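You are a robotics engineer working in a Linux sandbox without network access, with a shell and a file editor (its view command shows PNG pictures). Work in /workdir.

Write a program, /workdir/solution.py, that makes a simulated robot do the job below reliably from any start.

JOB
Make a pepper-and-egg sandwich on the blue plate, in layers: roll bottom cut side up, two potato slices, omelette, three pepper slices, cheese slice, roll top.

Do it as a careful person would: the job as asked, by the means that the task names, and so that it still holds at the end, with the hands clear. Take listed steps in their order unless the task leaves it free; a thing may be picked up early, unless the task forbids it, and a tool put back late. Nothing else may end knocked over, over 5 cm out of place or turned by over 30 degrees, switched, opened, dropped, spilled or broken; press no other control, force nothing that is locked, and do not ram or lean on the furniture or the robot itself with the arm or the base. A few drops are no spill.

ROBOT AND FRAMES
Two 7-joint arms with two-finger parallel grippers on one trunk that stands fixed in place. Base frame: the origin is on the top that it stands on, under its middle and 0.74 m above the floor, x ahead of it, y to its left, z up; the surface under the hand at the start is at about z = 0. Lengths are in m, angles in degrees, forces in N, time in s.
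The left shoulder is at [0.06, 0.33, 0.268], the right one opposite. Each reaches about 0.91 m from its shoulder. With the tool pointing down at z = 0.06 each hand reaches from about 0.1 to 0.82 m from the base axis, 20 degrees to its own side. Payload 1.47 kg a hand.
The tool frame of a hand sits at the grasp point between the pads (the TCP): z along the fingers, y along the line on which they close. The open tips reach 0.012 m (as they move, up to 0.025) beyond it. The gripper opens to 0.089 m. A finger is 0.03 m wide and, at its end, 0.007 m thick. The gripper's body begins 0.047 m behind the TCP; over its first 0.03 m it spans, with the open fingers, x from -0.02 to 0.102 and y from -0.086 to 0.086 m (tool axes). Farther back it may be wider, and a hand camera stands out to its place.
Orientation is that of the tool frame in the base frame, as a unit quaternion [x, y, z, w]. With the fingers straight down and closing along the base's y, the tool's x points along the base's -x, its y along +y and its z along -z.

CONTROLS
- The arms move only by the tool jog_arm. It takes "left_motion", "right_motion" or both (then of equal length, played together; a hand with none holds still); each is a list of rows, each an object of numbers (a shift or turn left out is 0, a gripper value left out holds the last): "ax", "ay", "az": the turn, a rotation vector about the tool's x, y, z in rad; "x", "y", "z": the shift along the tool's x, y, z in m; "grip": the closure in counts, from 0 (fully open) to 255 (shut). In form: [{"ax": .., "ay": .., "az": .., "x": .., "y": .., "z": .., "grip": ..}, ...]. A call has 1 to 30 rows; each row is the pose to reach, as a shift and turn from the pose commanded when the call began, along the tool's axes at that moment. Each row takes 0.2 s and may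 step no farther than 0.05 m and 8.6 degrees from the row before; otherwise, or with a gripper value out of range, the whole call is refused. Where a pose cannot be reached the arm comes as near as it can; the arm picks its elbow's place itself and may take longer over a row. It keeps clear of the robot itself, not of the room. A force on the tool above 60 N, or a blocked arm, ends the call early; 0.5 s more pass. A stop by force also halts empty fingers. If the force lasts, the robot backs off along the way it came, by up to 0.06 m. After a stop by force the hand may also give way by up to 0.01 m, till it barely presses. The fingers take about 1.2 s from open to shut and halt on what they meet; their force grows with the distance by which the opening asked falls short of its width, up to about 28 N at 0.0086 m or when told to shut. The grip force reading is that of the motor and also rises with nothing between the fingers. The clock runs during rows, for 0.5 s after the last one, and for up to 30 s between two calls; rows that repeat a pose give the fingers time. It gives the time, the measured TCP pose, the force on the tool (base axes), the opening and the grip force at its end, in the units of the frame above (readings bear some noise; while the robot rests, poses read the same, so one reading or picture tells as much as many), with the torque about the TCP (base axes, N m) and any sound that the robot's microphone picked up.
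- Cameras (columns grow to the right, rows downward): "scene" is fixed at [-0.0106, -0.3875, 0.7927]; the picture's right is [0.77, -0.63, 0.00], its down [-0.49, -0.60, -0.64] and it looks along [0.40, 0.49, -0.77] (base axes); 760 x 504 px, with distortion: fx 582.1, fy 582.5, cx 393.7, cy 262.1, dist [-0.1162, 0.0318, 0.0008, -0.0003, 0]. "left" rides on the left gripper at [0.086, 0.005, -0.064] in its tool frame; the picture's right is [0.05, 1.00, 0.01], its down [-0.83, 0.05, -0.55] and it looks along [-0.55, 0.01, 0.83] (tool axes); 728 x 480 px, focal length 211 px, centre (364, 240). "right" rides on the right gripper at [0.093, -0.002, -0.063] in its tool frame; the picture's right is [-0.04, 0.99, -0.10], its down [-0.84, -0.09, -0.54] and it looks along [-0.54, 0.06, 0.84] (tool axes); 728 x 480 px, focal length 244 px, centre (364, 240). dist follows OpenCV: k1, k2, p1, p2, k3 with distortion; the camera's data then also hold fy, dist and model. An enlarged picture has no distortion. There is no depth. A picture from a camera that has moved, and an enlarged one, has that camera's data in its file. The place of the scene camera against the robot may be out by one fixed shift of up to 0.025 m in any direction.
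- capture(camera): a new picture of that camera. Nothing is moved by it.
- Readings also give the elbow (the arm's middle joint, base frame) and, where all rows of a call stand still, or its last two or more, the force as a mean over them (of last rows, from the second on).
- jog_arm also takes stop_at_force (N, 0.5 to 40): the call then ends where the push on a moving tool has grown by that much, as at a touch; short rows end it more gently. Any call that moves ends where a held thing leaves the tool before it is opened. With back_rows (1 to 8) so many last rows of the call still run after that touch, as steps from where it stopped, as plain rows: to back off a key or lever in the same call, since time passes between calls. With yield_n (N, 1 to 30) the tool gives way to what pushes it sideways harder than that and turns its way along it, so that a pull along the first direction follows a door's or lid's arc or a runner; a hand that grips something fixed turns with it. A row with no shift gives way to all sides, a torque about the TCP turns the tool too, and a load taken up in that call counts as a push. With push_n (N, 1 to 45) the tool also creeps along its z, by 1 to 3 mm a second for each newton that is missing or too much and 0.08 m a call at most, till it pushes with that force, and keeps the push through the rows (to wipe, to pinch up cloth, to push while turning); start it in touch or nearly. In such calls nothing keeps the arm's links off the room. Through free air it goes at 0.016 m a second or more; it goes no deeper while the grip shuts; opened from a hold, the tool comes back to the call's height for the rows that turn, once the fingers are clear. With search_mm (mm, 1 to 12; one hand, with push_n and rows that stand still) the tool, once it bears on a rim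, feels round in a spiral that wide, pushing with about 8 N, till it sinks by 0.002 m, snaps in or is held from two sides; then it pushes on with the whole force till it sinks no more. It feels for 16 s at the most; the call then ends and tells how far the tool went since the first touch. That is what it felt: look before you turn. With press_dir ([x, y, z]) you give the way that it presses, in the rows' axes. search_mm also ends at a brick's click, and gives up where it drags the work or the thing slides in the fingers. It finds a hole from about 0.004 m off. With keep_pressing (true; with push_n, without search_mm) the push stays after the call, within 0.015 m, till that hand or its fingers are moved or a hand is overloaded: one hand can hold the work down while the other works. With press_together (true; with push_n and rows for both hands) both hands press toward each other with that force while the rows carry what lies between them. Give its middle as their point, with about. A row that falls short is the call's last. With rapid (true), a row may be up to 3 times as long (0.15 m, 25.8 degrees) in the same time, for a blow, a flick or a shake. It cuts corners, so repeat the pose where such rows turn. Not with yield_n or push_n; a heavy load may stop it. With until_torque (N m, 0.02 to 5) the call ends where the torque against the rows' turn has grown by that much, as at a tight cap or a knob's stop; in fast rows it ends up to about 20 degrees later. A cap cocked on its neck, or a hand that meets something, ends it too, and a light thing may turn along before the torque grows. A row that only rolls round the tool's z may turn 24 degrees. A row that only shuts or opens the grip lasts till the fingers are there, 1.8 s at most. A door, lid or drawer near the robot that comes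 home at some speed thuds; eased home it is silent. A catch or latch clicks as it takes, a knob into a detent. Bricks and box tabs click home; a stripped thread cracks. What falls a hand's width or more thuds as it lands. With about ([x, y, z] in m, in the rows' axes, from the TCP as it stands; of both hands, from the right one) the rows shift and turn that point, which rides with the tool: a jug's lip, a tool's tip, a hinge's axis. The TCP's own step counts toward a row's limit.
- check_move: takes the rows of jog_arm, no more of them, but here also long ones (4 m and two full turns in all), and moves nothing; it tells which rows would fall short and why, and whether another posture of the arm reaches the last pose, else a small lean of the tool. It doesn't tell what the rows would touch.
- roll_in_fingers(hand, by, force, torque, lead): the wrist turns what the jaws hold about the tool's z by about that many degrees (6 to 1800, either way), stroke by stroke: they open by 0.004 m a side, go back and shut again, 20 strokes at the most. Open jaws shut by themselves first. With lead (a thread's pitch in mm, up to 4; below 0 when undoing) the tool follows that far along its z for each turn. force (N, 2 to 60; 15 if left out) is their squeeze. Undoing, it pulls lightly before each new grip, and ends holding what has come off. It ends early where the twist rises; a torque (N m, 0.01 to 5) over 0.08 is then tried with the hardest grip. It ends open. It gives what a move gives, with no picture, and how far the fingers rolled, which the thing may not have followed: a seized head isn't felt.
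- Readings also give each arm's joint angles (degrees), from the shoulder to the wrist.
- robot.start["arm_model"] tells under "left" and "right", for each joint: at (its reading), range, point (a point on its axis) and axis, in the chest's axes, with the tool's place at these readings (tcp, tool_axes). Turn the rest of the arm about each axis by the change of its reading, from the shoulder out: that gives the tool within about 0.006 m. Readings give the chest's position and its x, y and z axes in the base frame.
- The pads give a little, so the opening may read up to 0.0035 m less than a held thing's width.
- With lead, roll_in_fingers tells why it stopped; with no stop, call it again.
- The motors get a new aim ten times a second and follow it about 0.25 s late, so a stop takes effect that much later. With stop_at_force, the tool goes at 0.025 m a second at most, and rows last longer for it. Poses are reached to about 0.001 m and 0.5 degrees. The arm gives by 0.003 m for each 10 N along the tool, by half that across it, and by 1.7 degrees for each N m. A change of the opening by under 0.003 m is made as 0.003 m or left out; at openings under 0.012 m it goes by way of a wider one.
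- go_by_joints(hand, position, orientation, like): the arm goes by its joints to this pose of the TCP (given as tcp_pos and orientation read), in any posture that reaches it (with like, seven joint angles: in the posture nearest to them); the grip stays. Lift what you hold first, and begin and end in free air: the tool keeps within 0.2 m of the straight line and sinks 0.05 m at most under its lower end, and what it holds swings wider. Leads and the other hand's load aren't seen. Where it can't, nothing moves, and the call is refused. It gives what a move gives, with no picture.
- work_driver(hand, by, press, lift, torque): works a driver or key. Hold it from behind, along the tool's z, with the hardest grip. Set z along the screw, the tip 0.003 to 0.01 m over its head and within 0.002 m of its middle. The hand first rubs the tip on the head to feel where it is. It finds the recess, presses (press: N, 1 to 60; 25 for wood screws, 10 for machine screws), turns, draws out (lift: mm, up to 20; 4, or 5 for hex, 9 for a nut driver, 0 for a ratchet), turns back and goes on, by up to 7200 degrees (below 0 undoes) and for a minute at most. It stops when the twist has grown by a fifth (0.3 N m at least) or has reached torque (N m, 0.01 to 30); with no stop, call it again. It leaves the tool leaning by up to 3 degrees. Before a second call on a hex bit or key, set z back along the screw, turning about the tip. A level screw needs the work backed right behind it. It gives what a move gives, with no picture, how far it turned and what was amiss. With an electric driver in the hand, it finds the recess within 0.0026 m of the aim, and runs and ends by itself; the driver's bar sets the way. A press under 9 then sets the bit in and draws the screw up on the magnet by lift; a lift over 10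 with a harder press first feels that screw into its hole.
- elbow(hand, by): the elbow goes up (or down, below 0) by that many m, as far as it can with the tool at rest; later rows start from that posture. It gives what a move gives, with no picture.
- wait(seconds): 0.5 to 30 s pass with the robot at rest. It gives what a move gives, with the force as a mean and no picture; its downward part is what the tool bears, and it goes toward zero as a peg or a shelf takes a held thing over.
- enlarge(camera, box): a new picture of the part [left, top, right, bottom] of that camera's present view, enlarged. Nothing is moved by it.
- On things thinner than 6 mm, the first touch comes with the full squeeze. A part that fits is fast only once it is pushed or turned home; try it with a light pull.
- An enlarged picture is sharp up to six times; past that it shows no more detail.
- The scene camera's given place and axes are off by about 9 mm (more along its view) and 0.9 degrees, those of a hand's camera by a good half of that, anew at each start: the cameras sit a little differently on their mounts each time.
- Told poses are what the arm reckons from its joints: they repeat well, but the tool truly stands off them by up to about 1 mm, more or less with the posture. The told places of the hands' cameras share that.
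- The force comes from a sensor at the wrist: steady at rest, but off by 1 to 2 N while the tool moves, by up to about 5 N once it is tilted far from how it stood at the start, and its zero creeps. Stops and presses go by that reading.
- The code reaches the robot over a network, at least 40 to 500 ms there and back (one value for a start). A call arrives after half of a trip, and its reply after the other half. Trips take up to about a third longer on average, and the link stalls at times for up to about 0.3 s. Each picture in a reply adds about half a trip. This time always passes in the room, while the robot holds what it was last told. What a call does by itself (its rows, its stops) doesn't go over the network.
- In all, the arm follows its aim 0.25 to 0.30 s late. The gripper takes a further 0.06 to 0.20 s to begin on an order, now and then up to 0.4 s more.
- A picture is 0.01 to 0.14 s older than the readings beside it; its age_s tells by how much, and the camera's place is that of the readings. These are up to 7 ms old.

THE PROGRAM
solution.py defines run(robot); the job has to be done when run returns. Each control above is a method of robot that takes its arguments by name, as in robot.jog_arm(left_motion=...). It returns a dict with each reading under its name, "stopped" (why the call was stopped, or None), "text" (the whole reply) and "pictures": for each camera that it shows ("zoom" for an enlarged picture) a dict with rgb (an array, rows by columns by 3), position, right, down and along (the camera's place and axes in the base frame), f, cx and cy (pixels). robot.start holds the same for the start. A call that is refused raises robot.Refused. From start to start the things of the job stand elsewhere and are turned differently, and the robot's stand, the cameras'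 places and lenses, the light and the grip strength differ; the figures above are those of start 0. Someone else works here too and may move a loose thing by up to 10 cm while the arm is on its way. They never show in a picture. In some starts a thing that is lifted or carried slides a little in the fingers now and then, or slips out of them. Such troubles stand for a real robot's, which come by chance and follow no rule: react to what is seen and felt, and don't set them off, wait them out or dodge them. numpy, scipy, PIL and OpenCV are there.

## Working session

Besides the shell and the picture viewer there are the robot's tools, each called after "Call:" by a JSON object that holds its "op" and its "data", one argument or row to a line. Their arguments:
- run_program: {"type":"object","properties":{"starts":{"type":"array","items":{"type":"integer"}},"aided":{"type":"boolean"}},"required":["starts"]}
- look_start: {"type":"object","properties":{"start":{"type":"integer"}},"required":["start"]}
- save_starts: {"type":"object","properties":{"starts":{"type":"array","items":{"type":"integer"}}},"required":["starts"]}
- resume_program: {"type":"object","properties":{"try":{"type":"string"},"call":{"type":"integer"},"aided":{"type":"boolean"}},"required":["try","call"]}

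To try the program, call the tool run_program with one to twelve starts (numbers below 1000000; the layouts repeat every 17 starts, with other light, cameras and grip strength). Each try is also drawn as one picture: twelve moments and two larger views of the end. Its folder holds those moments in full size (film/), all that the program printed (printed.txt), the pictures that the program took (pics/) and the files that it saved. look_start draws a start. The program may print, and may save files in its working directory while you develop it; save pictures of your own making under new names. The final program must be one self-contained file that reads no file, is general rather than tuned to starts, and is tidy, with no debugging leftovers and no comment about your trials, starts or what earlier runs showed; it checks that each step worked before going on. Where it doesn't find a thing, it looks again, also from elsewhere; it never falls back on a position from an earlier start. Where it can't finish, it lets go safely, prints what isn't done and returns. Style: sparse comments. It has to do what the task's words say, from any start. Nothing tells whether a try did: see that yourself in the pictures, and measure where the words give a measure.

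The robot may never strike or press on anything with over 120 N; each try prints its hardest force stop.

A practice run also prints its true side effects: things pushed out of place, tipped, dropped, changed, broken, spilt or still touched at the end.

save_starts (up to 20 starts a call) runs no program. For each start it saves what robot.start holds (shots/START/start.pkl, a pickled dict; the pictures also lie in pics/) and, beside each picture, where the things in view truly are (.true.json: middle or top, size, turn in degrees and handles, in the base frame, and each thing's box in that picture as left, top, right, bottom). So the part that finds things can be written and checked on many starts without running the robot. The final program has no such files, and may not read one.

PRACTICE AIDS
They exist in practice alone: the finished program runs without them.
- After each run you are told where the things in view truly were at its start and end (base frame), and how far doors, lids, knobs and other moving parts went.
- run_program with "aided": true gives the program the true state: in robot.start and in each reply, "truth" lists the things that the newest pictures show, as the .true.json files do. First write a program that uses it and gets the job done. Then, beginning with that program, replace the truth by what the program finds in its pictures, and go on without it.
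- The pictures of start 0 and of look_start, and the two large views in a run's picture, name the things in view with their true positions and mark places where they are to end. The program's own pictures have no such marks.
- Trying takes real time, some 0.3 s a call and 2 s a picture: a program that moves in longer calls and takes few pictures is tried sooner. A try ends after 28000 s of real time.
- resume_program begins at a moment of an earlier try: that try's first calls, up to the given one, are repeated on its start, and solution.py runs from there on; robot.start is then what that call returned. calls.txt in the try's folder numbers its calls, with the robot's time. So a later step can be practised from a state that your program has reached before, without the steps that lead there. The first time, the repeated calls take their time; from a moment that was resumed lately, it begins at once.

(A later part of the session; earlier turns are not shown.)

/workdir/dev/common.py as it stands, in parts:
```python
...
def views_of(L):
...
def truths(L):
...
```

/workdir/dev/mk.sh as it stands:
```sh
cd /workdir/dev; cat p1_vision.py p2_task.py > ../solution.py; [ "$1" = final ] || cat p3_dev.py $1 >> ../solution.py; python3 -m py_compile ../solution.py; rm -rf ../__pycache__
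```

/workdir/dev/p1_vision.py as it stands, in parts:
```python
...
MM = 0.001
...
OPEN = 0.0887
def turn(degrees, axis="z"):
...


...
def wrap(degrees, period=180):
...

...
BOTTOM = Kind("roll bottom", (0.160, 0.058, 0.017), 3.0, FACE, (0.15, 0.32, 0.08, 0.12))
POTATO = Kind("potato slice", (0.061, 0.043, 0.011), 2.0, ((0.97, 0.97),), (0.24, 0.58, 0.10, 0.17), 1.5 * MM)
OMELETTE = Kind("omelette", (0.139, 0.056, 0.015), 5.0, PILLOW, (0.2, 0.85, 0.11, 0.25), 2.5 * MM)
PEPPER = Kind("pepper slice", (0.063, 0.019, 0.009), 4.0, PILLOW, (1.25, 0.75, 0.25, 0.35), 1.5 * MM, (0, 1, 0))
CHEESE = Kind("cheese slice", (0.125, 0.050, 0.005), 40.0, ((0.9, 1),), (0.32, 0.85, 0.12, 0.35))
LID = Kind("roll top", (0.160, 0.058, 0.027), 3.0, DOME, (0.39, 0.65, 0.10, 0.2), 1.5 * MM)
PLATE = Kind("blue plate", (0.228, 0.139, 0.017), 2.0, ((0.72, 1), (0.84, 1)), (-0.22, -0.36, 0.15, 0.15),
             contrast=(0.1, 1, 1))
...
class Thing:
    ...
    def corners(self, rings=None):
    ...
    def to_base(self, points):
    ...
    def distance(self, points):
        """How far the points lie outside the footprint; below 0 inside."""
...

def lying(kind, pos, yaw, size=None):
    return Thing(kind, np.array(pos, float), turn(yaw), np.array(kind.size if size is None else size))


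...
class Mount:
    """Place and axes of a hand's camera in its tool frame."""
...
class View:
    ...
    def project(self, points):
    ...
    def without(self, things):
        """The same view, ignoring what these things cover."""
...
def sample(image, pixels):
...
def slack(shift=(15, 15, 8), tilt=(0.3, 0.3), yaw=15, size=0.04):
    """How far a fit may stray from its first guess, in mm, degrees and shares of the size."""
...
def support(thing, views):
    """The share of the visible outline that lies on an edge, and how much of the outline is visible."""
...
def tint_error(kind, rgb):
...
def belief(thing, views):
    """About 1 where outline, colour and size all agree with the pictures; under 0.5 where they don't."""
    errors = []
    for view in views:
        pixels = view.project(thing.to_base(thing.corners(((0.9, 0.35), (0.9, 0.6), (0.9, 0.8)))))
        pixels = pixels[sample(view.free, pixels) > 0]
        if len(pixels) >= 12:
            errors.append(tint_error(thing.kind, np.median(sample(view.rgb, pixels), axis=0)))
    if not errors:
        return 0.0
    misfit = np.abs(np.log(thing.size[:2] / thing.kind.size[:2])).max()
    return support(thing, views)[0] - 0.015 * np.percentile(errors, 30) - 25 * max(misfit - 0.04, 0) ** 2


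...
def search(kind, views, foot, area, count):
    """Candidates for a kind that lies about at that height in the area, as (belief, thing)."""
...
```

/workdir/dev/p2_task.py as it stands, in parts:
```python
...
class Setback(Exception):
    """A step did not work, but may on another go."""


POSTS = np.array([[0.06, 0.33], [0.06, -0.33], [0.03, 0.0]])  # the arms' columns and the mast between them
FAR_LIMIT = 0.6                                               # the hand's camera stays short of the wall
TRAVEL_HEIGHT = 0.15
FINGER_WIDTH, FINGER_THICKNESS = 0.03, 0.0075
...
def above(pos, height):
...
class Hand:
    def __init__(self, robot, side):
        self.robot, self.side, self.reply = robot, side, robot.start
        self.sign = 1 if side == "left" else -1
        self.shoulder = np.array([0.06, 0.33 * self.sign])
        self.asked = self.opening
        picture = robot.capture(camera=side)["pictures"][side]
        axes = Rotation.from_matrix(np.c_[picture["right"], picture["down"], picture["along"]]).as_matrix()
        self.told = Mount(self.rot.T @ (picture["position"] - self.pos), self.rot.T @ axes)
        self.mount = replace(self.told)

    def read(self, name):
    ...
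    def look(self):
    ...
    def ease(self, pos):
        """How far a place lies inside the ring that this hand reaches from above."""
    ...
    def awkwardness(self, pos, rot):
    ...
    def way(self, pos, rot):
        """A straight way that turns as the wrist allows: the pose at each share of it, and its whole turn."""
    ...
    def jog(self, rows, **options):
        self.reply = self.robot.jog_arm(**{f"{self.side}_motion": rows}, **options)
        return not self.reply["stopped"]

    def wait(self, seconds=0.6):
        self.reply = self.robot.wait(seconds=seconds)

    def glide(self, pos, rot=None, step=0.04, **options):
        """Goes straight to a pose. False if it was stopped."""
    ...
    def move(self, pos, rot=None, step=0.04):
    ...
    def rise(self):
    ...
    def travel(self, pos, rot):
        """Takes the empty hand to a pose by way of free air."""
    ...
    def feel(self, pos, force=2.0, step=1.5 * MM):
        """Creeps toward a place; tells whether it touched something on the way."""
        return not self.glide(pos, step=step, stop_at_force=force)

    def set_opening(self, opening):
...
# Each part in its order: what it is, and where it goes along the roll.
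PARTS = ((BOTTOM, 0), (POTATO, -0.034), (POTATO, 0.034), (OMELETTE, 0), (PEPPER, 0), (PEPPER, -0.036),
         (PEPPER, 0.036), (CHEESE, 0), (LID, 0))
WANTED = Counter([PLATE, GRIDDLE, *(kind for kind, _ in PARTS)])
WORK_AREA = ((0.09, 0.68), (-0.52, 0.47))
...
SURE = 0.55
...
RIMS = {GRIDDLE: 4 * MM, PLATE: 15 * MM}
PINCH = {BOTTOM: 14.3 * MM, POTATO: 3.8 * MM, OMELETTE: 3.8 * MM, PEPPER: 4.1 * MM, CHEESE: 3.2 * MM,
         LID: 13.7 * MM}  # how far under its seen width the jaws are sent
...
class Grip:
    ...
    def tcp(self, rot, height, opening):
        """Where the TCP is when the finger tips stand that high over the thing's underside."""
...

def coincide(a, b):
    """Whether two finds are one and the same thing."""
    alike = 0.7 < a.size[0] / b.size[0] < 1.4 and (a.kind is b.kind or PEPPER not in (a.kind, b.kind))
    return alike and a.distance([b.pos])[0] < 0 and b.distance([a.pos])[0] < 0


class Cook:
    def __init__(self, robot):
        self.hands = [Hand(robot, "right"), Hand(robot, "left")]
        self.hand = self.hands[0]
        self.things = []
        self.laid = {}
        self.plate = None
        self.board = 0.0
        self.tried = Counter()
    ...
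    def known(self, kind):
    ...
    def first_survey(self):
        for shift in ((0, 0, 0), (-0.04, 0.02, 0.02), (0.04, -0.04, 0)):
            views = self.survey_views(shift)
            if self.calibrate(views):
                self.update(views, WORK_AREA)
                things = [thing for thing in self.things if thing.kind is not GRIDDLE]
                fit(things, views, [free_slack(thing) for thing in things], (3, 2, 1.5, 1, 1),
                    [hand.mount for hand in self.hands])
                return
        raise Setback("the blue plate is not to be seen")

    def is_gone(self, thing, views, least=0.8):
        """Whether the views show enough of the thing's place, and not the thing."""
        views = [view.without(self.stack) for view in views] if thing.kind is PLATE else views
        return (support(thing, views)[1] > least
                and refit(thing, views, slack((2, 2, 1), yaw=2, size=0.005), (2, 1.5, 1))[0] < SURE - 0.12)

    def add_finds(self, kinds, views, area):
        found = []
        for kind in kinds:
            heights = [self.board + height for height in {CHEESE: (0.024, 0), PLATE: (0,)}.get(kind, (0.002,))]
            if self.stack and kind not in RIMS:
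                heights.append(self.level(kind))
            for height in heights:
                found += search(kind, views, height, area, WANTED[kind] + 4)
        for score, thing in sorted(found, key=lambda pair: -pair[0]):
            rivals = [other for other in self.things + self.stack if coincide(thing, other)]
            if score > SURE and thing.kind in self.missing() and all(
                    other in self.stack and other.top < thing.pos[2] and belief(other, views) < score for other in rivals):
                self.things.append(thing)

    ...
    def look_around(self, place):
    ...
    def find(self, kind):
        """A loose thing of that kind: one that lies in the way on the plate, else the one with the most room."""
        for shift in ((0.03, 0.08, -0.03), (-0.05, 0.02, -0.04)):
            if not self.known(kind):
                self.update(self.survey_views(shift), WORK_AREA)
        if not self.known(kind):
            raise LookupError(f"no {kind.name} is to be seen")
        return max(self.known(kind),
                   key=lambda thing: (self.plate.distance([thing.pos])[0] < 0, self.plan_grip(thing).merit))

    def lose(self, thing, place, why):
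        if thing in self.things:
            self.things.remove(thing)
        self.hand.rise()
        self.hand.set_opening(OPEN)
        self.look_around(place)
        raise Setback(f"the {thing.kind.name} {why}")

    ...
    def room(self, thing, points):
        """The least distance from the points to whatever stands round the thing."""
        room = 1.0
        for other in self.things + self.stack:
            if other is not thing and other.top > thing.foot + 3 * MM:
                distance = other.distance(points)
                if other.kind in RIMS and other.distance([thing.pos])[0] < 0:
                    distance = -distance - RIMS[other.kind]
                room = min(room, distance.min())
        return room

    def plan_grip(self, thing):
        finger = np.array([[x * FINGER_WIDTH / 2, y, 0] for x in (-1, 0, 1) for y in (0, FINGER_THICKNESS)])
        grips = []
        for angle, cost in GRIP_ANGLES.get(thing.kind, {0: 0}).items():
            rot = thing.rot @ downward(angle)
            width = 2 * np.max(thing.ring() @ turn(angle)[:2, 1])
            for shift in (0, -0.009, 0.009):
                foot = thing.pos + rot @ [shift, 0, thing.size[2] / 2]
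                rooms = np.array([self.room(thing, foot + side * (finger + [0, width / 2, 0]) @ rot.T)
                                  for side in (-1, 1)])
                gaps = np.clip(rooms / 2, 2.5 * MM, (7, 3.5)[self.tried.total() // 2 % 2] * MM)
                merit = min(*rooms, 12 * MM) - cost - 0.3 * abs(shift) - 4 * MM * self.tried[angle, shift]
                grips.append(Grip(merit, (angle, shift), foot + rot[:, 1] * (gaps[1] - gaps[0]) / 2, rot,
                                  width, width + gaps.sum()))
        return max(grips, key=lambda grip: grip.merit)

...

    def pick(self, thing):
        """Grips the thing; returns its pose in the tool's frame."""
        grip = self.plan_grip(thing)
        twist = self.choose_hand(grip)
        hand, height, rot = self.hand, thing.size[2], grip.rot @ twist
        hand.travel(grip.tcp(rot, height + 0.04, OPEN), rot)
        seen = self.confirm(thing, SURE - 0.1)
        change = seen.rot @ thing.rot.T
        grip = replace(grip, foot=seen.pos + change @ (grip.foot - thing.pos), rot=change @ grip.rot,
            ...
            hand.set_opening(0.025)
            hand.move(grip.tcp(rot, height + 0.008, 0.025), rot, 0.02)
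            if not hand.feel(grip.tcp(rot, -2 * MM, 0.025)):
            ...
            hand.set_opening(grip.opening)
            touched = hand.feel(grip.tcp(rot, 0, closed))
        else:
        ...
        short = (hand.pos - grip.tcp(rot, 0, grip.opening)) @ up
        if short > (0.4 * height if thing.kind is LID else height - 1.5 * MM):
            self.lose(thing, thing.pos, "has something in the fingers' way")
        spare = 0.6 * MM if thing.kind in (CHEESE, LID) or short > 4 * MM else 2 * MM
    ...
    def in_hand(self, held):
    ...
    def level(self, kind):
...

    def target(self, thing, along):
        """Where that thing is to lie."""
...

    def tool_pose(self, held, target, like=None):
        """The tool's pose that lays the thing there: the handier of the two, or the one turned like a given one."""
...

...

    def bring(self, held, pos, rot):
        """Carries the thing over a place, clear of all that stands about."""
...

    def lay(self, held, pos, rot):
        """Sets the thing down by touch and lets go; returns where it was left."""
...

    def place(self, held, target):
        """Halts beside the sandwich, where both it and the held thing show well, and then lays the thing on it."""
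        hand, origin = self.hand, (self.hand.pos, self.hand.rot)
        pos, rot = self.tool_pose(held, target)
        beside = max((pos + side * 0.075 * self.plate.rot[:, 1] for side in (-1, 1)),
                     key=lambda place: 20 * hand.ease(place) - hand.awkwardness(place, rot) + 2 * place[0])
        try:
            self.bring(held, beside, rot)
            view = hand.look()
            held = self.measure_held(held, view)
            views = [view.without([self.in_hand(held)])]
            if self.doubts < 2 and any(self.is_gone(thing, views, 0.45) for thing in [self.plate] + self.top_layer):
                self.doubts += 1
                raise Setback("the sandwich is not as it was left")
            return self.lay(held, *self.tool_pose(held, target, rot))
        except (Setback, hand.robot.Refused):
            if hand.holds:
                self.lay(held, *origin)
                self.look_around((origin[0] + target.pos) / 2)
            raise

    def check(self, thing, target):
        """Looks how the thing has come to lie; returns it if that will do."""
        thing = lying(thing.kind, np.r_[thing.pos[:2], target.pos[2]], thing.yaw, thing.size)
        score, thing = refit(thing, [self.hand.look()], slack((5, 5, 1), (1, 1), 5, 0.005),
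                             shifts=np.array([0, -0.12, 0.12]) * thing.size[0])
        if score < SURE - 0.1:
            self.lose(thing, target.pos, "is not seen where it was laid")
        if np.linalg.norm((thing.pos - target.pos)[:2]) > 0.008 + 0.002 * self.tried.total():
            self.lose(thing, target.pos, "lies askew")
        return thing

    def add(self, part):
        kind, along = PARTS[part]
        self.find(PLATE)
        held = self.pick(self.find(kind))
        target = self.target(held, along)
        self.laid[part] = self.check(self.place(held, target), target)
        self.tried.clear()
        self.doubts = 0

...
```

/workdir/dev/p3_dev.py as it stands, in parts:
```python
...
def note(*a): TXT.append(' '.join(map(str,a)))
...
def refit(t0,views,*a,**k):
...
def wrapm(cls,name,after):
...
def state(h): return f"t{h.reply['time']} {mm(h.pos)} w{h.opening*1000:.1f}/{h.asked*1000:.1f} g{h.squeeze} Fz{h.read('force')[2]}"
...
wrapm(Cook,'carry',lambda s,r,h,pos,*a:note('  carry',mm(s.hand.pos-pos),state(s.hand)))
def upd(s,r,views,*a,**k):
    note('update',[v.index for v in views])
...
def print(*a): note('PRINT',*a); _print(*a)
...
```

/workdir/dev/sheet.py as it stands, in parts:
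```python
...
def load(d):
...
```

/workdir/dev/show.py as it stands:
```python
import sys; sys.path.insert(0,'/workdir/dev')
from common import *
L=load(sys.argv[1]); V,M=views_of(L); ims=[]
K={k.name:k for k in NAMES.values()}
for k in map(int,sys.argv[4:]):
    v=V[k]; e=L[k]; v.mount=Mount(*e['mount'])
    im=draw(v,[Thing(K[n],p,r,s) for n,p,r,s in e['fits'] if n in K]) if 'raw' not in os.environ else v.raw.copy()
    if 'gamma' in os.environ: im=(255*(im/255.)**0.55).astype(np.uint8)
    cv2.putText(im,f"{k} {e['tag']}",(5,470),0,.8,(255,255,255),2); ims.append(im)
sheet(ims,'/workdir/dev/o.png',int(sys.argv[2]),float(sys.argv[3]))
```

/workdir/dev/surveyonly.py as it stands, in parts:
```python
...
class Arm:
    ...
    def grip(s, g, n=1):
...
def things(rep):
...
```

```bash
cd /workdir; cat > dev/t5.py <<'E'
import sys; sys.path.insert(0,'/workdir/dev')
from common import *
import collections
def bel(thing, views, q):
    errors = []
    for view in views:
        pixels = view.project(thing.to_base(thing.corners(((0.9, 0.35), (0.9, 0.6), (0.9, 0.8)))))
        pixels = pixels[sample(view.free, pixels) > 0]
        if len(pixels) >= 12:
            errors.append(np.percentile(tint_error(thing.kind, sample(view.rgb, pixels)),q))
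    if not errors: return 0.0
    misfit = np.abs(np.log(thing.size[:2] / thing.kind.size[:2])).max()
    return support(thing, views)[0] - 0.015 * np.median(errors) - 25 * max(misfit - 0.04, 0) ** 2
res=collections.defaultdict(list)
for d in sorted(glob.glob('/workdir/runs/023*'))[int(sys.argv[1])::2]:
    L=load(d.split('/')[-1]); V,M=views_of(L)
    last={e['side']:e['mount'] for e in L}
    if any(not any(e['side']==s and e['tag']!='survey' for e in L) for s in last): continue
    for e,v in zip(L,V): v.mount=Mount(*last[e['side']])
    T=truths(L[:8]); board=[t for t in T if t.kind is PLATE][0].foot
    for kind in (BOTTOM,POTATO,OMELETTE,PEPPER,CHEESE,LID):
        for sc,t in search(kind,V[:8],board+(0.024 if kind is CHEESE else 0.002),WORK_AREA,WANTED[kind]+4):
            ok=any(u.kind is kind and np.linalg.norm((u.pos-t.pos)[:2])<0.012 for u in T)
            on=[u.kind.name[:6] for u in T if coincide(u,t)]
            res[kind.name,ok].append((round(sc,2),round(bel(t,V[:8],15),2),d[-2:],*on))
for (n,ok),r in sorted(res.items()):
    r=sorted(r,key=lambda x:x[1] if ok else -x[1]); print(n,ok,len(r),' | '.join(' '.join(map(str,x)) for x in r[:4]))
E
export OMP_NUM_THREADS=1; (python3 dev/t5.py 0 > /tmp/a.txt &  python3 dev/t5.py 1 > /tmp/b.txt; wait); cat /tmp/a.txt /tmp/b.txt
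```

```text
cheese slice False 24 0.5 0.5 21 roll b | 0.47 0.47 24 omelet | 0.47 0.46 21 roll b | 0.45 0.45 18 omelet
cheese slice True 6 0.78 0.77 24 cheese | 0.85 0.84 21 cheese | 0.86 0.85 32 cheese | 0.87 0.86 26 cheese
omelette False 24 0.83 0.83 24 roll b | 0.8 0.79 26 roll b | 0.79 0.79 32 roll b | 0.79 0.79 32 roll b
omelette True 6 0.65 0.65 29 omelet | 0.72 0.72 21 omelet | 0.76 0.76 18 omelet | 0.78 0.77 26 omelet
pepper slice False 24 0.29 0.29 26 | 0.18 0.26 29 | 0.22 0.23 18 | 0.15 0.22 29
pepper slice True 18 0.77 0.78 32 pepper | 0.81 0.81 29 pepper | 0.82 0.83 21 pepper | 0.84 0.84 26 pepper
potato slice False 24 0.58 0.58 24 | 0.55 0.57 26 | 0.54 0.56 32 | 0.5 0.54 26
potato slice True 12 0.76 0.76 32 potato | 0.81 0.81 18 potato | 0.85 0.85 29 potato | 0.85 0.85 29 potato
roll bottom False 24 0.55 0.62 24 omelet | 0.56 0.58 29 roll t | 0.41 0.55 32 omelet | 0.43 0.52 24 roll t
roll bottom True 6 0.89 0.89 29 roll b | 0.9 0.9 21 roll b | 0.91 0.91 26 roll b | 0.93 0.93 18 roll b
roll top False 24 0.81 0.83 29 roll b | 0.83 0.83 32 roll b | 0.76 0.78 26 roll b | 0.72 0.77 21 roll b
roll top True 6 0.63 0.65 18 roll t | 0.7 0.7 32 roll t | 0.71 0.71 21 roll t | 0.75 0.75 26 roll t
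cheese slice False 24 0.56 0.55 33 omelet | 0.48 0.47 28 omelet | 0.47 0.47 33 | 0.46 0.46 25 omelet
cheese slice True 6 0.79 0.77 28 cheese | 0.85 0.85 19 cheese | 0.86 0.85 22 cheese | 0.85 0.85 25 cheese
omelette False 24 0.83 0.83 25 roll b | 0.83 0.83 25 roll b | 0.82 0.82 28 roll b | 0.76 0.77 22 roll b
omelette True 6 0.72 0.73 25 omelet | 0.77 0.76 22 omelet | 0.77 0.77 19 omelet | 0.8 0.8 30 omelet
pepper slice False 24 0.1 0.18 33 | 0.17 0.15 30 | 0.15 0.14 30 | 0.08 0.13 33
pepper slice True 18 0.78 0.78 30 pepper | 0.82 0.82 30 pepper | 0.84 0.83 25 pepper | 0.84 0.83 30 pepper
potato slice False 24 0.64 0.63 28 | 0.6 0.6 33 | 0.6 0.59 28 | 0.57 0.58 30
potato slice True 12 0.75 0.76 30 potato | 0.76 0.77 30 potato | 0.79 0.8 19 potato | 0.82 0.83 19 potato
roll bottom False 24 0.58 0.74 28 roll t | 0.58 0.68 30 roll t | 0.63 0.67 28 omelet | 0.53 0.63 33 roll t
roll bottom True 6 0.93 0.93 19 roll b | 0.94 0.94 22 roll b | 0.94 0.94 25 roll b | 0.94 0.94 30 roll b
roll top False 24 0.84 0.84 25 roll b | 0.78 0.8 30 roll b | 0.78 0.8 33 roll b | 0.71 0.78 22 roll b
roll top True 6 0.7 0.71 22 roll t | 0.71 0.71 25 roll t | 0.76 0.76 19 roll t | 0.76 0.77 28 roll t
```

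```bash
cd /workdir; cat > dev/t6.py <<'E'
import sys; sys.path.insert(0,'/workdir/dev')
from common import *
for d in sys.argv[1:]:
    L=load(d); V,M=views_of(L)
    last={e['side']:e['mount'] for e in L}
    for e,v in zip(L,V): v.mount=Mount(*last[e['side']])
    T=truths(L[:8]); board=[t for t in T if t.kind is PLATE][0].foot
    A=[t for e in L[:8] for t in e['truth']]
    for sc,t in search(POTATO,V[:8],board+0.002,WORK_AREA,6):
        u=min(A,key=lambda u:np.linalg.norm((u['centre']-t.pos)[:2]))
        if sc>0.4: print(d[-2:],round(sc,2),(t.pos*1000).round(),round((t.foot-board)*1000),round(t.tilt),(t.size*1000).round(),u['name'],((u['centre']-t.pos)*1000).round(),np.array(u['size'])*1000)
print({t['name']:(np.array(t['size'])*1000).round().tolist() for t in A})
E
python3 dev/t6.py 023_start28 023_start33 023_start24
```

```text
28 0.93 [ 311. -172.   12.] 3 0 [59. 43. 11.] potato slice [ 1. -0.  1.] [59. 42. 11.]
28 0.9 [ 230. -199.   12.] 3 0 [60. 42. 11.] potato slice [1. 0. 1.] [59. 42. 11.]
28 0.64 [ 396. -292.   15.] 6 0 [59. 41. 11.] omelette [-3. 51.  0.] [142.  58.  15.]
28 0.6 [ 385. -191.    6.] -3 0 [61. 42. 11.] omelette [  8. -50.   9.] [142.  58.  15.]
33 0.89 [ 336. -312.   14.] 3 0 [64. 45. 11.] potato slice [-0. -1.  1.] [64. 46. 11.]
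33 0.88 [ 410. -295.   14.] 3 0 [64. 45. 11.] potato slice [ 1. -1.  1.] [64. 46. 11.]
33 0.6 [ 274. -175.   16.] 5 0 [61. 44. 11.] omelette [-10. -50.  -0.] [142.  58.  15.]
33 0.57 [ 257. -272.   15.] 4 0 [58. 43. 11.] omelette [ 7. 47.  1.] [142.  58.  15.]
33 0.48 [392. 301.   9.] -2 0 [64. 45. 11.] roll top [  8. -49.  10.] [160.  58.  27.]
24 0.89 [ 356. -324.   14.] 4 0 [60. 44. 11.] potato slice [ 1.  0. -0.] [61. 43. 11.]
24 0.88 [ 433. -300.   14.] 4 0 [61. 43. 11.] potato slice [ 1.  0. -0.] [61. 43. 11.]
24 0.51 [ 288. -204.   12.] 2 11 [58. 47. 11.] omelette [  0. -51.   4.] [142.  58.  15.]
24 0.58 [ 285. -303.   16.] 6 0 [58. 44. 11.] omelette [ 3. 48. -0.] [142.  58.  15.]
24 0.46 [485.  66.  10.] 0 0 [62. 45. 11.] roll top [ 37. -40.   5.] [160.  58.  27.]
{'roll bottom': [160.0, 58.0, 17.0], 'potato slice': [61.0, 43.0, 11.0], 'omelette': [142.0, 58.0, 15.0], 'roasted pepper slice': [65.0, 20.0, 9.0], 'cheese slice': [125.0, 50.0, 5.0], 'roll top': [160.0, 58.0, 27.0], 'blue oval plate': [228.0, 139.0, 17.0], 'beech cutting board': [717.0, 294.0, 12.0], 'black griddle': [221.0, 249.0, 13.0], 'cheddar block': [90.0, 36.0, 24.0]}
```

```bash
cd /workdir; python3 - <<'E'
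import glob,json,collections
s=set()
for f in sorted(glob.glob('/workdir/shots/*/pics/*scene.true.json')):
    d=json.load(open(f))
    for t in (d if isinstance(d,list) else d.get('things',[])):
        if 'griddle' in t['name']: s.add((int(f.split('/')[3]),*[round(x*1000) for x in t['size'][:2]]))
print(sorted(s))
E
cp dev/p2_task.py dev/p2_v23.txt; cp dev/p1_vision.py dev/p1_v23.txt; sed -n 1,12p runs/023_start30/calls.txt | cut -c1-200; tail -3 runs/023_start30/calls.txt | cut -c1-200
```

```text
[(0, 239, 289), (1, 238, 274), (2, 235, 285), (3, 224, 264), (4, 251, 254), (5, 226, 288), (6, 231, 248), (7, 221, 249), (8, 227, 252), (9, 223, 265), (10, 220, 283), (11, 232, 273), (12, 242, 251), (13, 224, 277), (14, 251, 265), (15, 250, 268), (16, 243, 281), (17, 239, 289), (18, 238, 274), (19, 235, 285)]
1 0.1 s capture
2 0.4 s capture
3 6.3 s jog_arm
4 7.7 s elbow
5 9.5 s elbow
6 15.2 s jog_arm
7 16.4 s elbow
8 23.0 s jog_arm
9 23.2 s capture
10 29.0 s jog_arm
11 29.2 s capture
12 34.3 s jog_arm
271 509.2 s capture
272 510.4 s elbow
273 515.7 s jog_arm
```

```bash
cd /workdir; for d in runs/018* runs/022* runs/023*; do echo -n "${d#runs/}: "; grep -A1 -E 'confirm.*(roll|omel|potato|pepper)' $d/notes.txt | grep -E -B1 '^  feel' | grep -v '^--' | paste - - | sed -E 's/.*d\[[^]]*\] (roll .|...)[a-z ]*\[.*feel (.)[a-z]* left \[\S+ \S+ (\S+)\].*/\1\2\3/' | awk '{v=$0; gsub(/[^0-9.-]/,"",v); if (v+0>7.2) printf "%s; ",$0}'; echo; done; python3 dev/show.py 023_start30 2 0.8 9 14
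```

```text
018_start0: 
018_start10: 
018_start14: 
018_start2: roll bT16.9; 
018_start3: 
018_start6: roll bT10.4; 
022_start10: 
022_start3: 
023_start18: 
023_start19: roll bT16.5; 
023_start21: omeT13.9; 
023_start22: 
023_start24: pepT12.0; pepT10.6; 
023_start25: 
023_start26: 
023_start28: 
023_start29: 
023_start30: roll bT17.6; 
023_start32: 
023_start33: 
```

View /workdir/dev/o.png

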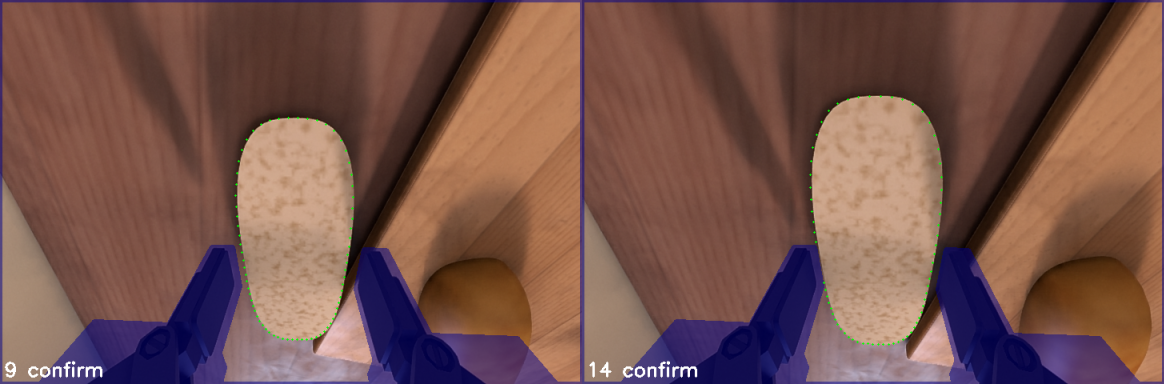

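```bash
cd /workdir; python3 - <<'E'
import re
p='dev/p2_task.py'; s=open(p).read()
def sub(a,b,n=1):
    global s
    assert s.count(a)==n,(a,s.count(a)); s=s.replace(a,b)
def cut(a,b,new=''):
    global s
    i=s.index(a); j=s.index(b,i) if b else len(s); s=s[:i]+new+s[j:]

sub('''        self.asked = self.opening
''','''        self.asked, self.home = self.opening, (self.pos, self.rot)
''')
sub('''        self.reply = self.robot.jog_arm(**{f"{self.side}_motion": rows}, **options)
        return not''','''        try:
            self.reply = self.robot.jog_arm(**{f"{self.side}_motion": rows}, **options)
        except self.robot.Refused as refusal:
            raise Setback(f"a move was refused ({refusal})") from refusal
        return not''')
sub('''        return not self.glide(pos, step=step, stop_at_force=force)
''','''        for _ in range(2):
            if self.glide(pos, step=step, stop_at_force=force):
                return False
            if np.linalg.norm(pos - self.pos) < 0.009:
                break
        return True

    def free_side(self):
        """With one finger resting on something: the level direction toward the other."""
        pos, rot, torque = self.pos, self.rot, self.read("torque")
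        self.move(pos + rot[:, 2] * MM)
        side = np.sign((self.read("torque") - torque) @ rot[:, 0])
        self.move(pos - rot[:, 2] * 0.5 * MM, rot)
        return side * rot[:, 1] * [1, 1, 0]
''')
sub('"""Creeps toward a place; tells whether it touched something on the way."""','"""Creeps toward a place; tells whether it touched something. An early touch has to be felt twice."""')
sub('(POTATO, -0.034), (POTATO, 0.034)','(POTATO, -0.036), (POTATO, 0.036)')
sub('OMELETTE: 3.8 * MM','OMELETTE: 4.1 * MM')
cut('def coincide(a, b):','class Cook:','''def coincide(a, b):
    """Whether two finds are one and the same thing."""
    alike = 0.7 < a.size[0] / b.size[0] < 1.4 and (a.kind is b.kind or PEPPER not in (a.kind, b.kind))
    return alike and a.covers(b.pos) and b.covers(a.pos)


def buried(a, b):
    """Whether the middle of one piece of food would lie in or under another."""
    return a.kind not in RIMS and b.kind not in RIMS and b.covers(a.pos) and b.foot - 0.01 < a.pos[2] < b.top


''')
cut('    def is_gone(','    def add_finds','''    def is_gone(self, thing, views, least=0.8):
        """Whether near views show enough of the thing's place, and not the thing."""
        views = [view.without(self.stack if thing.kind is PLATE else [])
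                 for view in views if np.linalg.norm(view.pos - thing.pos) < 0.33]
        return (support(thing, views)[1] > least
                and refit(thing, views, slack((2, 2, 1), yaw=2, size=0.005), (2, 1.5, 1))[0] < SURE - 0.15)

''')
sub('''            rivals = [other for other in self.things + self.stack if coincide(thing, other)]
''','''            rivals = [other for other in self.things + self.stack if coincide(thing, other) or buried(thing, other)]
''')
sub('key=lambda thing: (self.plate.distance([thing.pos])[0] < 0, self.plan_grip(thing).merit))','key=lambda thing: (self.plate.covers(thing.pos), self.plan_grip(thing).merit))')
sub('''        return max(self.known(kind),
                   key=''','''        return max(self.known(kind), key=''')
sub('other.kind in RIMS and other.distance([thing.pos])[0] < 0','other.kind in RIMS and other.covers(thing.pos)')
sub('''        self.hand.rise()
        self.hand.set_opening(OPEN)
        self.look_around(place)''','''        self.let_go()
        self.look_around(place)''')
sub('''    def lose(self''','''    def let_go(self):
        """Sets down what the hand still holds, right where it is, and lifts the open hand."""
        hand = self.hand
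        if hand.holds:
            hand.feel(np.r_[hand.pos[:2], self.board], step=3 * MM)
            hand.set_opening(hand.opening + 0.02)
        hand.rise()
        if hand.opening < OPEN - 3 * MM:
            hand.set_opening(OPEN)

    def lose(self''')
sub('''                merit = min(*rooms, 12 * MM) - cost - 0.3 * abs(shift) - 4 * MM * self.tried[angle, shift]
''','''                merit = (min(*rooms, 12 * MM, 3 * rooms.min() - 7 * MM) - cost - 0.3 * abs(shift)
                         - 2.5 * MM * self.tried[angle, shift] ** 2)
''')
sub('''    def pick(self, thing):''','''    def nudge(self, thing, grip):
        """Pushes the thing away from the ledge that a finger has come down on."""
        hand = self.hand
        away, step = hand.free_side(), (grip.opening - grip.width) / 2 + 0.012
        if self.room(thing, [hand.pos + away * (step + grip.opening / 2 + FINGER_THICKNESS)]) > 0:
            hand.feel(hand.pos + away * step, 3.0, 3 * MM)

    def pick(self, thing):''')
sub('touched = hand.feel(grip.tcp(rot, 0, closed))','touched = hand.feel(grip.tcp(rot, -1.5 * MM, closed))')
sub('''        if short > (0.4 * height if thing.kind is LID else height - 1.5 * MM):
''','''        if short > 2 * MM + height * min(0.2 + 0.1 * self.tried.total(), 0.6):
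            self.nudge(thing, grip)
''')
cut('    def target(self','    def tool_pose','''    def target(self, thing, part):
        """Where that part is to lie: over the roll's axis, spaced from what is already there of its layer."""
        base = self.laid.get(0, self.plate)
        drifts = [(other.pos - base.pos) @ base.rot[:, 0] - PARTS[index][1]
                  for index, other in self.laid.items() if other.kind is thing.kind]
        along = PARTS[part][1] + np.mean(drifts or 0)
        pos = np.r_[(base.pos + along * base.rot[:, 0])[:2], self.level(thing.kind) + thing.size[2] / 2]
        return lying(thing.kind, pos, base.yaw + 90 * (thing.kind is PEPPER), thing.size)

    def lies_well(self, thing, target):
        leeway = 1 + 0.2 * self.tried.total()
        return (np.linalg.norm(thing.pos - target.pos) < 0.007 * leeway and thing.tilt < 6
                and (thing.kind is POTATO or abs(wrap(thing.yaw - target.yaw)) < 9 * leeway))

''')
cut('    def tool_pose','    def bring','''    def tool_pose(self, held, target):
        """The handier of the tool's two poses that lay the thing there."""
        rot = target.rot @ held.rot.T
        rot = min((rot, turn(180) @ rot), key=lambda option: self.hand.awkwardness(target.pos, option))
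        return target.pos - rot @ held.pos, rot

''')
cut('    def place(self',None,'''    def place(self, held, target):
        """Halts beside the sandwich to see that it is as it was left, and then lays the thing on it."""
        hand, origin = self.hand, (self.hand.pos, self.hand.rot)
        pos, rot = self.tool_pose(held, target)
        beside = max((pos + side * 0.075 * self.plate.rot[:, 1] for side in (-1, 1)),
                     key=lambda place: 20 * hand.ease(place) - hand.awkwardness(place, rot) + 2 * place[0])
        try:
            self.bring(held, beside, rot)
            views = [hand.look().without([self.in_hand(held)])]
            if self.doubts < 2 and any(self.is_gone(thing, views, 0.45) for thing in [self.plate] + self.top_layer):
                self.doubts += 1
                raise Setback("the sandwich is not as it was left")
            return self.lay(held, pos, rot)
        except Setback:
            if hand.holds:
                self.things.append(self.lay(held, *origin))
                self.look_around(target.pos)
            raise

    def check(self, thing, target):
        """Looks how the thing has come to lie; returns it if that will do."""
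        thing = lying(thing.kind, np.r_[thing.pos[:2], target.pos[2]], thing.yaw, thing.size)
        score, thing = refit(thing, [self.hand.look()], slack((5, 5, 1), (1, 1), 5, 0.005),
                             shifts=np.array([0, -0.12, 0.12]) * thing.size[0])
        if score < SURE - 0.1:
            self.lose(thing, target.pos, "is not seen where it was laid")
        if not self.lies_well(thing, target):
            self.lose(thing, target.pos, "lies askew")
        return thing

    def add(self, part):
        self.find(PLATE)
        thing = self.find(PARTS[part][0])
        target = self.target(thing, part)
        if self.lies_well(thing, target):
            self.things.remove(thing)
        else:
            thing = self.check(self.place(self.pick(thing), target), target)
        self.laid[part] = thing
        self.tried.clear()
        self.doubts = 0

    def to_do(self):
        return [part for part in range(len(PARTS)) if part not in self.laid]

    def build(self):
        setbacks = Counter()
        while self.to_do():
            part = self.to_do()[0]
            try:
                if self.plate is None:
                    self.first_survey()
                self.add(part)
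            except Setback as setback:
                setbacks[part] += 1
                self.let_go()
                if setbacks[part] == 10:
                    raise
                print(f"Trying again: {setback}.")

    def withdraw(self):
        for hand in sorted(self.hands, key=lambda hand: hand is not self.hand):
            hand.move(above(hand.pos, 0.25))
            hand.travel(*hand.home)


def run(robot):
    cook = Cook(robot)
    try:
        cook.build()
    except (Setback, NotSeen) as trouble:
        print(f"Not finished: {trouble}. Still to be laid: {', '.join(PARTS[part][0].name for part in cook.to_do())}.")
    try:
        cook.withdraw()
    except Setback as trouble:
        print(f"The hands are not back at their resting places: {trouble}.")
''')
sub('raise LookupError(f"no {kind.name} is to be seen")','raise NotSeen(f"no {kind.name} is to be seen")')
sub('raise Setback("the blue plate is not to be seen")','raise NotSeen("no blue plate is to be seen")')
sub('''    """A step did not work, but may on another go."""
''','''    """A step did not work, but may on another go."""


class NotSeen(Exception):
    """A thing was not found from anywhere."""
''')
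open(p,'w').write(s)

p='dev/p1_vision.py'; s=open(p).read()
sub('''

def lying(''','''
    def covers(self, point):
        return self.distance([point])[0] < 0


def lying(''')
sub('errors.append(tint_error(thing.kind, np.median(sample(view.rgb, pixels), axis=0)))','''rgb = sample(view.rgb, pixels)
            errors.append(np.percentile(tint_error(PEPPER, rgb), 10) if thing.kind is PEPPER  # its skin glares
                          else tint_error(thing.kind, np.median(rgb, axis=0)))''')
open(p,'w').write(s)

p='dev/p3_dev.py'; s=open(p).read()
sub("def upd(","wrapm(Hand,'free_side',lambda s,r:note('  free_side',r.round(2),state(s)))\nwrapm(Hand,'move',lambda s,r,*a,**k:sys._getframe(2).f_code.co_name=='free_side' and note('    press',s.read('torque'),s.read('force')))\ndef upd(")
open(p,'w').write(s)
E
bash dev/mk.sh; git -C /workdir status 2>/dev/null | head -1; grep -n -B2 -A8 'if held.kind is POTATO' dev/p2_v23.txt
```

```text
482-        """The tool's pose that lays the thing there: the handier of the two, or the one turned like a given one."""
483-        rot = target.rot @ held.rot.T
484:        if held.kind is POTATO:
485-            rot = turn(wrap(target.yaw - np.degrees(np.arctan2(rot[1, 0], rot[0, 0])))) @ rot
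486-        rot = min((rot, turn(180) @ rot), key=lambda option: self.hand.awkwardness(target.pos, option)
487-                  if like is None else -option[:, 0] @ like[:, 0])
488-        return target.pos - rot @ held.pos, rot
489-
490-    def measure_held(self, held, view):
491-        """How the thing sits in the fingers now; it may have slid."""
492-        hand, thing = self.hand, self.in_hand(held)
```

```bash
cd /workdir; cat > dev/ed.py <<'E'
class Ed:
    def __init__(s,p): s.p='/workdir/dev/'+p; s.s=open(s.p).read()
    def sub(s,a,b,n=1):
        assert s.s.count(a)==n,(a,s.s.count(a)); s.s=s.s.replace(a,b); s.save()
    def cut(s,a,b,new=''):
        i=s.s.index(a); j=s.s.index(b,i) if b else len(s.s); s.s=s.s[:i]+new+s.s[j:]; s.save()
    def save(s): open(s.p,'w').write(s.s)
V,T,D=Ed('p1_vision.py'),Ed('p2_task.py'),Ed('p3_dev.py')
E
cd dev; python3 - <<'E'
from ed import *
T.sub('''        rot = target.rot @ held.rot.T
''','''        rot = target.rot @ held.rot.T
        if held.kind is POTATO:  # any turn will do, so the fingers keep to the roll's sides
            rot = turn(wrap(target.yaw - np.degrees(np.arctan2(rot[1, 0], rot[0, 0])))) @ rot
''')
T.sub('''        """A loose thing of that kind: one that lies in the way on the plate, else the one with the most room."""
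''','''        """The loose things of a kind; looks again from elsewhere if none is known."""
''')
T.cut('        return max(self.known(kind), key=','\n    def let_go','        return self.known(kind)\n')
T.sub('''    def add(self, part):
        self.find(PLATE)
        thing = self.find(PARTS[part][0])
''','''    def choose_thing(self, part):
        """One that already lies on the plate, else the one with the most room round it."""
        self.find(PLATE)
        things = self.find(PARTS[part][0])
        nearest = min(things, key=lambda thing: np.linalg.norm(thing.pos - self.target(thing, part).pos))
        if self.plate.covers(nearest.pos):
            return nearest
        return max(things, key=lambda thing: self.plan_grip(thing).merit)

    def add(self, part):
        thing = self.choose_thing(part)
''')
E
bash mk.sh
```

```text
(no output)
```

Call:
{"op": "run_program", "data": {
  "starts": [30,19,24,22],
  "aided": true
}}

```text
start 30: the program ran to its end; ended at 514 s after 271 calls; force stops 0; side effects: none; picture: runs/024_start30/film.png
truly, at the start (base frame, m): roll bottom middle [0.517, 0.211, 0.008], turned -73.0 degrees; potato slice middle [0.359, -0.336, 0.021], turned 146.0 degrees; potato slice middle [0.453, -0.311, 0.021], turned -156.0 degrees; omelette middle [0.292, -0.249, 0.023], turned -102.0 degrees; roasted pepper slice middle [0.357, -0.212, 0.02], turned -93.0 degrees; roasted pepper slice middle [0.405, -0.199, 0.02], turned -73.0 degrees; roasted pepper slice middle [0.456, -0.203, 0.02], turned 102.0 degrees; cheese slice middle [0.254, 0.196, 0.037], turned 2.0 degrees; roll top middle [0.382, 0.247, 0.025], turned 123.0 degrees; blue oval plate middle [0.315, -0.001, 0.02], turned -97.0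 degrees; black griddle middle [0.356, -0.261, 0.019], turned 91.0 degrees; cheddar block middle [0.25, 0.197, 0.023], turned -152.0 degrees; beech cutting board middle [0.346, -0.041, 0.006], turned -87.0 degrees
truly, at the end (base frame, m): roll bottom middle [0.315, -0.002, 0.025], turned -96.0 degrees; potato slice middle [0.32, 0.033, 0.039], turned 139.0 degrees; potato slice middle [0.312, -0.036, 0.039], turned -94.0 degrees; omelette middle [0.317, -0.002, 0.052], turned -96.0 degrees; roasted pepper slice middle [0.321, 0.036, 0.063], turned -6.0 degrees; roasted pepper slice middle [0.317, -0.002, 0.063], turned -6.0 degrees; roasted pepper slice middle [0.312, -0.037, 0.063], turned 173.0 degrees; cheese slice middle [0.316, -0.002, 0.07], turned -97.0 degrees; roll top middle [0.315, -0.002, 0.086], turned 84.0 degrees; blue oval plate middle [0.315, -0.001, 0.02], turned -97.0 degrees; black griddle middle [0.356, -0.261, 0.019], turned 91.0 degrees; cheddar block middle [0.25, 0.195, 0.023], turned -153.0 degrees; beech cutting board middle [0.346, -0.041, 0.006], turned -87.0 degrees
Trying again: the roll bottom has something in the fingers' way.

start 19: the program ran to its end; ended at 574 s after 285 calls; force stops 0; side effects: none; picture: runs/024_start19/film.png
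truly, at the start (base frame, m): roll bottom middle [0.471, -0.017, 0.008], turned -88.0 degrees; potato slice middle [0.287, -0.359, 0.021], turned 34.0 degrees; potato slice middle [0.385, -0.368, 0.021], turned -12.0 degrees; omelette middle [0.219, -0.293, 0.023], turned -87.0 degrees; roasted pepper slice middle [0.292, -0.241, 0.02], turned -95.0 degrees; roasted pepper slice middle [0.339, -0.252, 0.02], turned 118.0 degrees; roasted pepper slice middle [0.385, -0.236, 0.02], turned 116.0 degrees; cheese slice middle [0.197, 0.18, 0.036], turned -93.0 degrees; roll top middle [0.272, 0.179, 0.025], turned 80.0 degrees; blue oval plate middle [0.261, -0.046, 0.02], turned -91.0 degrees; black griddle middle [0.29, -0.293, 0.018], turned 89.0 degrees; beech cutting board middle [0.289, -0.065, 0.006], turned -91.0 degrees; napkin middle [0.096, -0.622, 0.017], its own corners [[0.144, -0.594, 0.0], [0.193, -0.669, 0.0], [0.093, -0.691, 0.0], [0.015, -0.498, 0.0]], 33% lying open
truly, at the end (base frame, m): roll bottom middle [0.26, -0.046, 0.025], turned -91.0 degrees; potato slice middle [0.261, -0.078, 0.039], turned 90.0 degrees; potato slice middle [0.263, -0.005, 0.039], turned 90.0 degrees; omelette middle [0.261, -0.047, 0.051], turned -91.0 degrees; roasted pepper slice middle [0.261, -0.082, 0.063], turned -1.0 degrees; roasted pepper slice middle [0.263, -0.009, 0.063], turned -1.0 degrees; cheese slice middle [0.262, -0.045, 0.069], turned -91.0 degrees; roll top middle [0.261, -0.046, 0.085], turned 89.0 degrees; blue oval plate middle [0.261, -0.046, 0.02], turned -91.0 degrees; black griddle middle [0.29, -0.293, 0.018], turned 89.0 degrees; beech cutting board middle [0.289, -0.065, 0.006], turned -91.0 degrees; cheddar block middle [0.202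, 0.182, 0.023], turned 89.0 degrees; napkin middle [0.096, -0.622, 0.017], its own corners [[0.144, -0.594, 0.0], [0.193, -0.669, 0.0], [0.093, -0.691, 0.0], [0.015, -0.498, 0.0]], 33% lying open
Trying again: the roll bottom has something in the fingers' way.

start 24: the program ran to its end; ended at 610 s after 352 calls; force stops 0; side effects: none; picture: runs/024_start24/film.png
truly, at the start (base frame, m): roll bottom middle [0.554, 0.22, 0.008], turned -176.0 degrees; potato slice middle [0.357, -0.324, 0.014], turned 73.0 degrees; potato slice middle [0.434, -0.3, 0.014], turned 60.0 degrees; omelette middle [0.288, -0.255, 0.016], turned -92.0 degrees; roasted pepper slice middle [0.351, -0.206, 0.013], turned 64.0 degrees; roasted pepper slice middle [0.395, -0.206, 0.013], turned -102.0 degrees; roasted pepper slice middle [0.451, -0.208, 0.013], turned 99.0 degrees; cheese slice middle [0.275, 0.248, 0.031], turned 82.0 degrees; roll top middle [0.522, 0.026, 0.015], turned 135.0 degrees; blue oval plate middle [0.339, -0.008, 0.013], turned -89.0 degrees; black griddle middle [0.35, -0.255, 0.011], turned 90.0 degrees; beech cutting board middle [0.355, -0.023, -0.002], turned -92.0 degrees
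truly, at the end (base frame, m): roll bottom middle [0.338, -0.009, 0.018], turned -88.0 degrees; potato slice middle [0.34, -0.044, 0.032], turned 92.0 degrees; potato slice middle [0.337, 0.027, 0.032], turned 92.0 degrees; omelette middle [0.339, -0.009, 0.045], turned -89.0 degrees; roasted pepper slice middle [0.338, -0.007, 0.057], turned -179.0 degrees; roasted pepper slice middle [0.341, -0.042, 0.057], turned 1.0 degrees; roasted pepper slice middle [0.338, 0.031, 0.057], turned -180.0 degrees; cheese slice middle [0.339, -0.009, 0.063], turned 90.0 degrees; roll top middle [0.339, -0.009, 0.079], turned 91.0 degrees; blue oval plate middle [0.339, -0.008, 0.013], turned -89.0 degrees; black griddle middle [0.35, -0.255, 0.011], turned 90.0 degrees; beech cutting board middle [0.355, -0.023, -0.002], turned -92.0 degrees; cheddar block middle [0.276, 0.246, 0.016], turned 73.0 degrees
Trying again: the roll bottom is no longer where it was seen.
Trying again: the potato slice has something in the fingers' way.
Trying again: the pepper slice has something in the fingers' way.
Trying again: the pepper slice has something in the fingers' way.
Trying again: the pepper slice has something in the fingers' way.

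start 22: the program ran to its end; ended at 586 s after 253 calls; force stops 0; side effects: none; picture: runs/024_start22/film.png
truly, at the start (base frame, m): roll bottom middle [0.523, 0.082, 0.006], turned 148.0 degrees; potato slice middle [0.319, -0.36, 0.011], turned -24.0 degrees; potato slice middle [0.406, -0.358, 0.011], turned 11.0 degrees; omelette middle [0.252, -0.319, 0.013], turned -92.0 degrees; roasted pepper slice middle [0.313, -0.282, 0.01], turned -111.0 degrees; roasted pepper slice middle [0.358, -0.269, 0.01], turned 58.0 degrees; roasted pepper slice middle [0.433, -0.26, 0.01], turned -79.0 degrees; cheese slice middle [0.272, 0.159, 0.027], turned -65.0 degrees; roll top middle [0.408, 0.25, 0.015], turned 67.0 degrees; blue oval plate middle [0.311, -0.05, 0.01], turned -105.0 degrees; black griddle middle [0.315, -0.308, 0.008], turned 88.0 degrees; cheddar block middle [0.277, 0.157, 0.013], turned 117.0 degrees; beech cutting board middle [0.334, -0.083, -0.004], turned -92.0 degrees
truly, at the end (base frame, m): roll bottom middle [0.313, -0.051, 0.015], turned 75.0 degrees; potato slice middle [0.304, -0.087, 0.029], turned 76.0 degrees; omelette middle [0.315, -0.053, 0.042], turned -104.0 degrees; roasted pepper slice middle [0.303, -0.088, 0.054], turned -14.0 degrees; roasted pepper slice middle [0.313, -0.051, 0.054], turned 166.0 degrees; roasted pepper slice middle [0.321, -0.017, 0.054], turned -15.0 degrees; cheese slice middle [0.314, -0.052, 0.061], turned -104.0 degrees; roll top middle [0.314, -0.052, 0.077], turned 76.0 degrees; blue oval plate middle [0.311, -0.05, 0.01], turned -105.0 degrees; black griddle middle [0.315, -0.308, 0.008], turned 88.0 degrees; cheddar block middle [0.277, 0.157, 0.013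], turned 117.0 degrees; beech cutting board middle [0.334, -0.083, -0.004], turned -92.0 degrees
```

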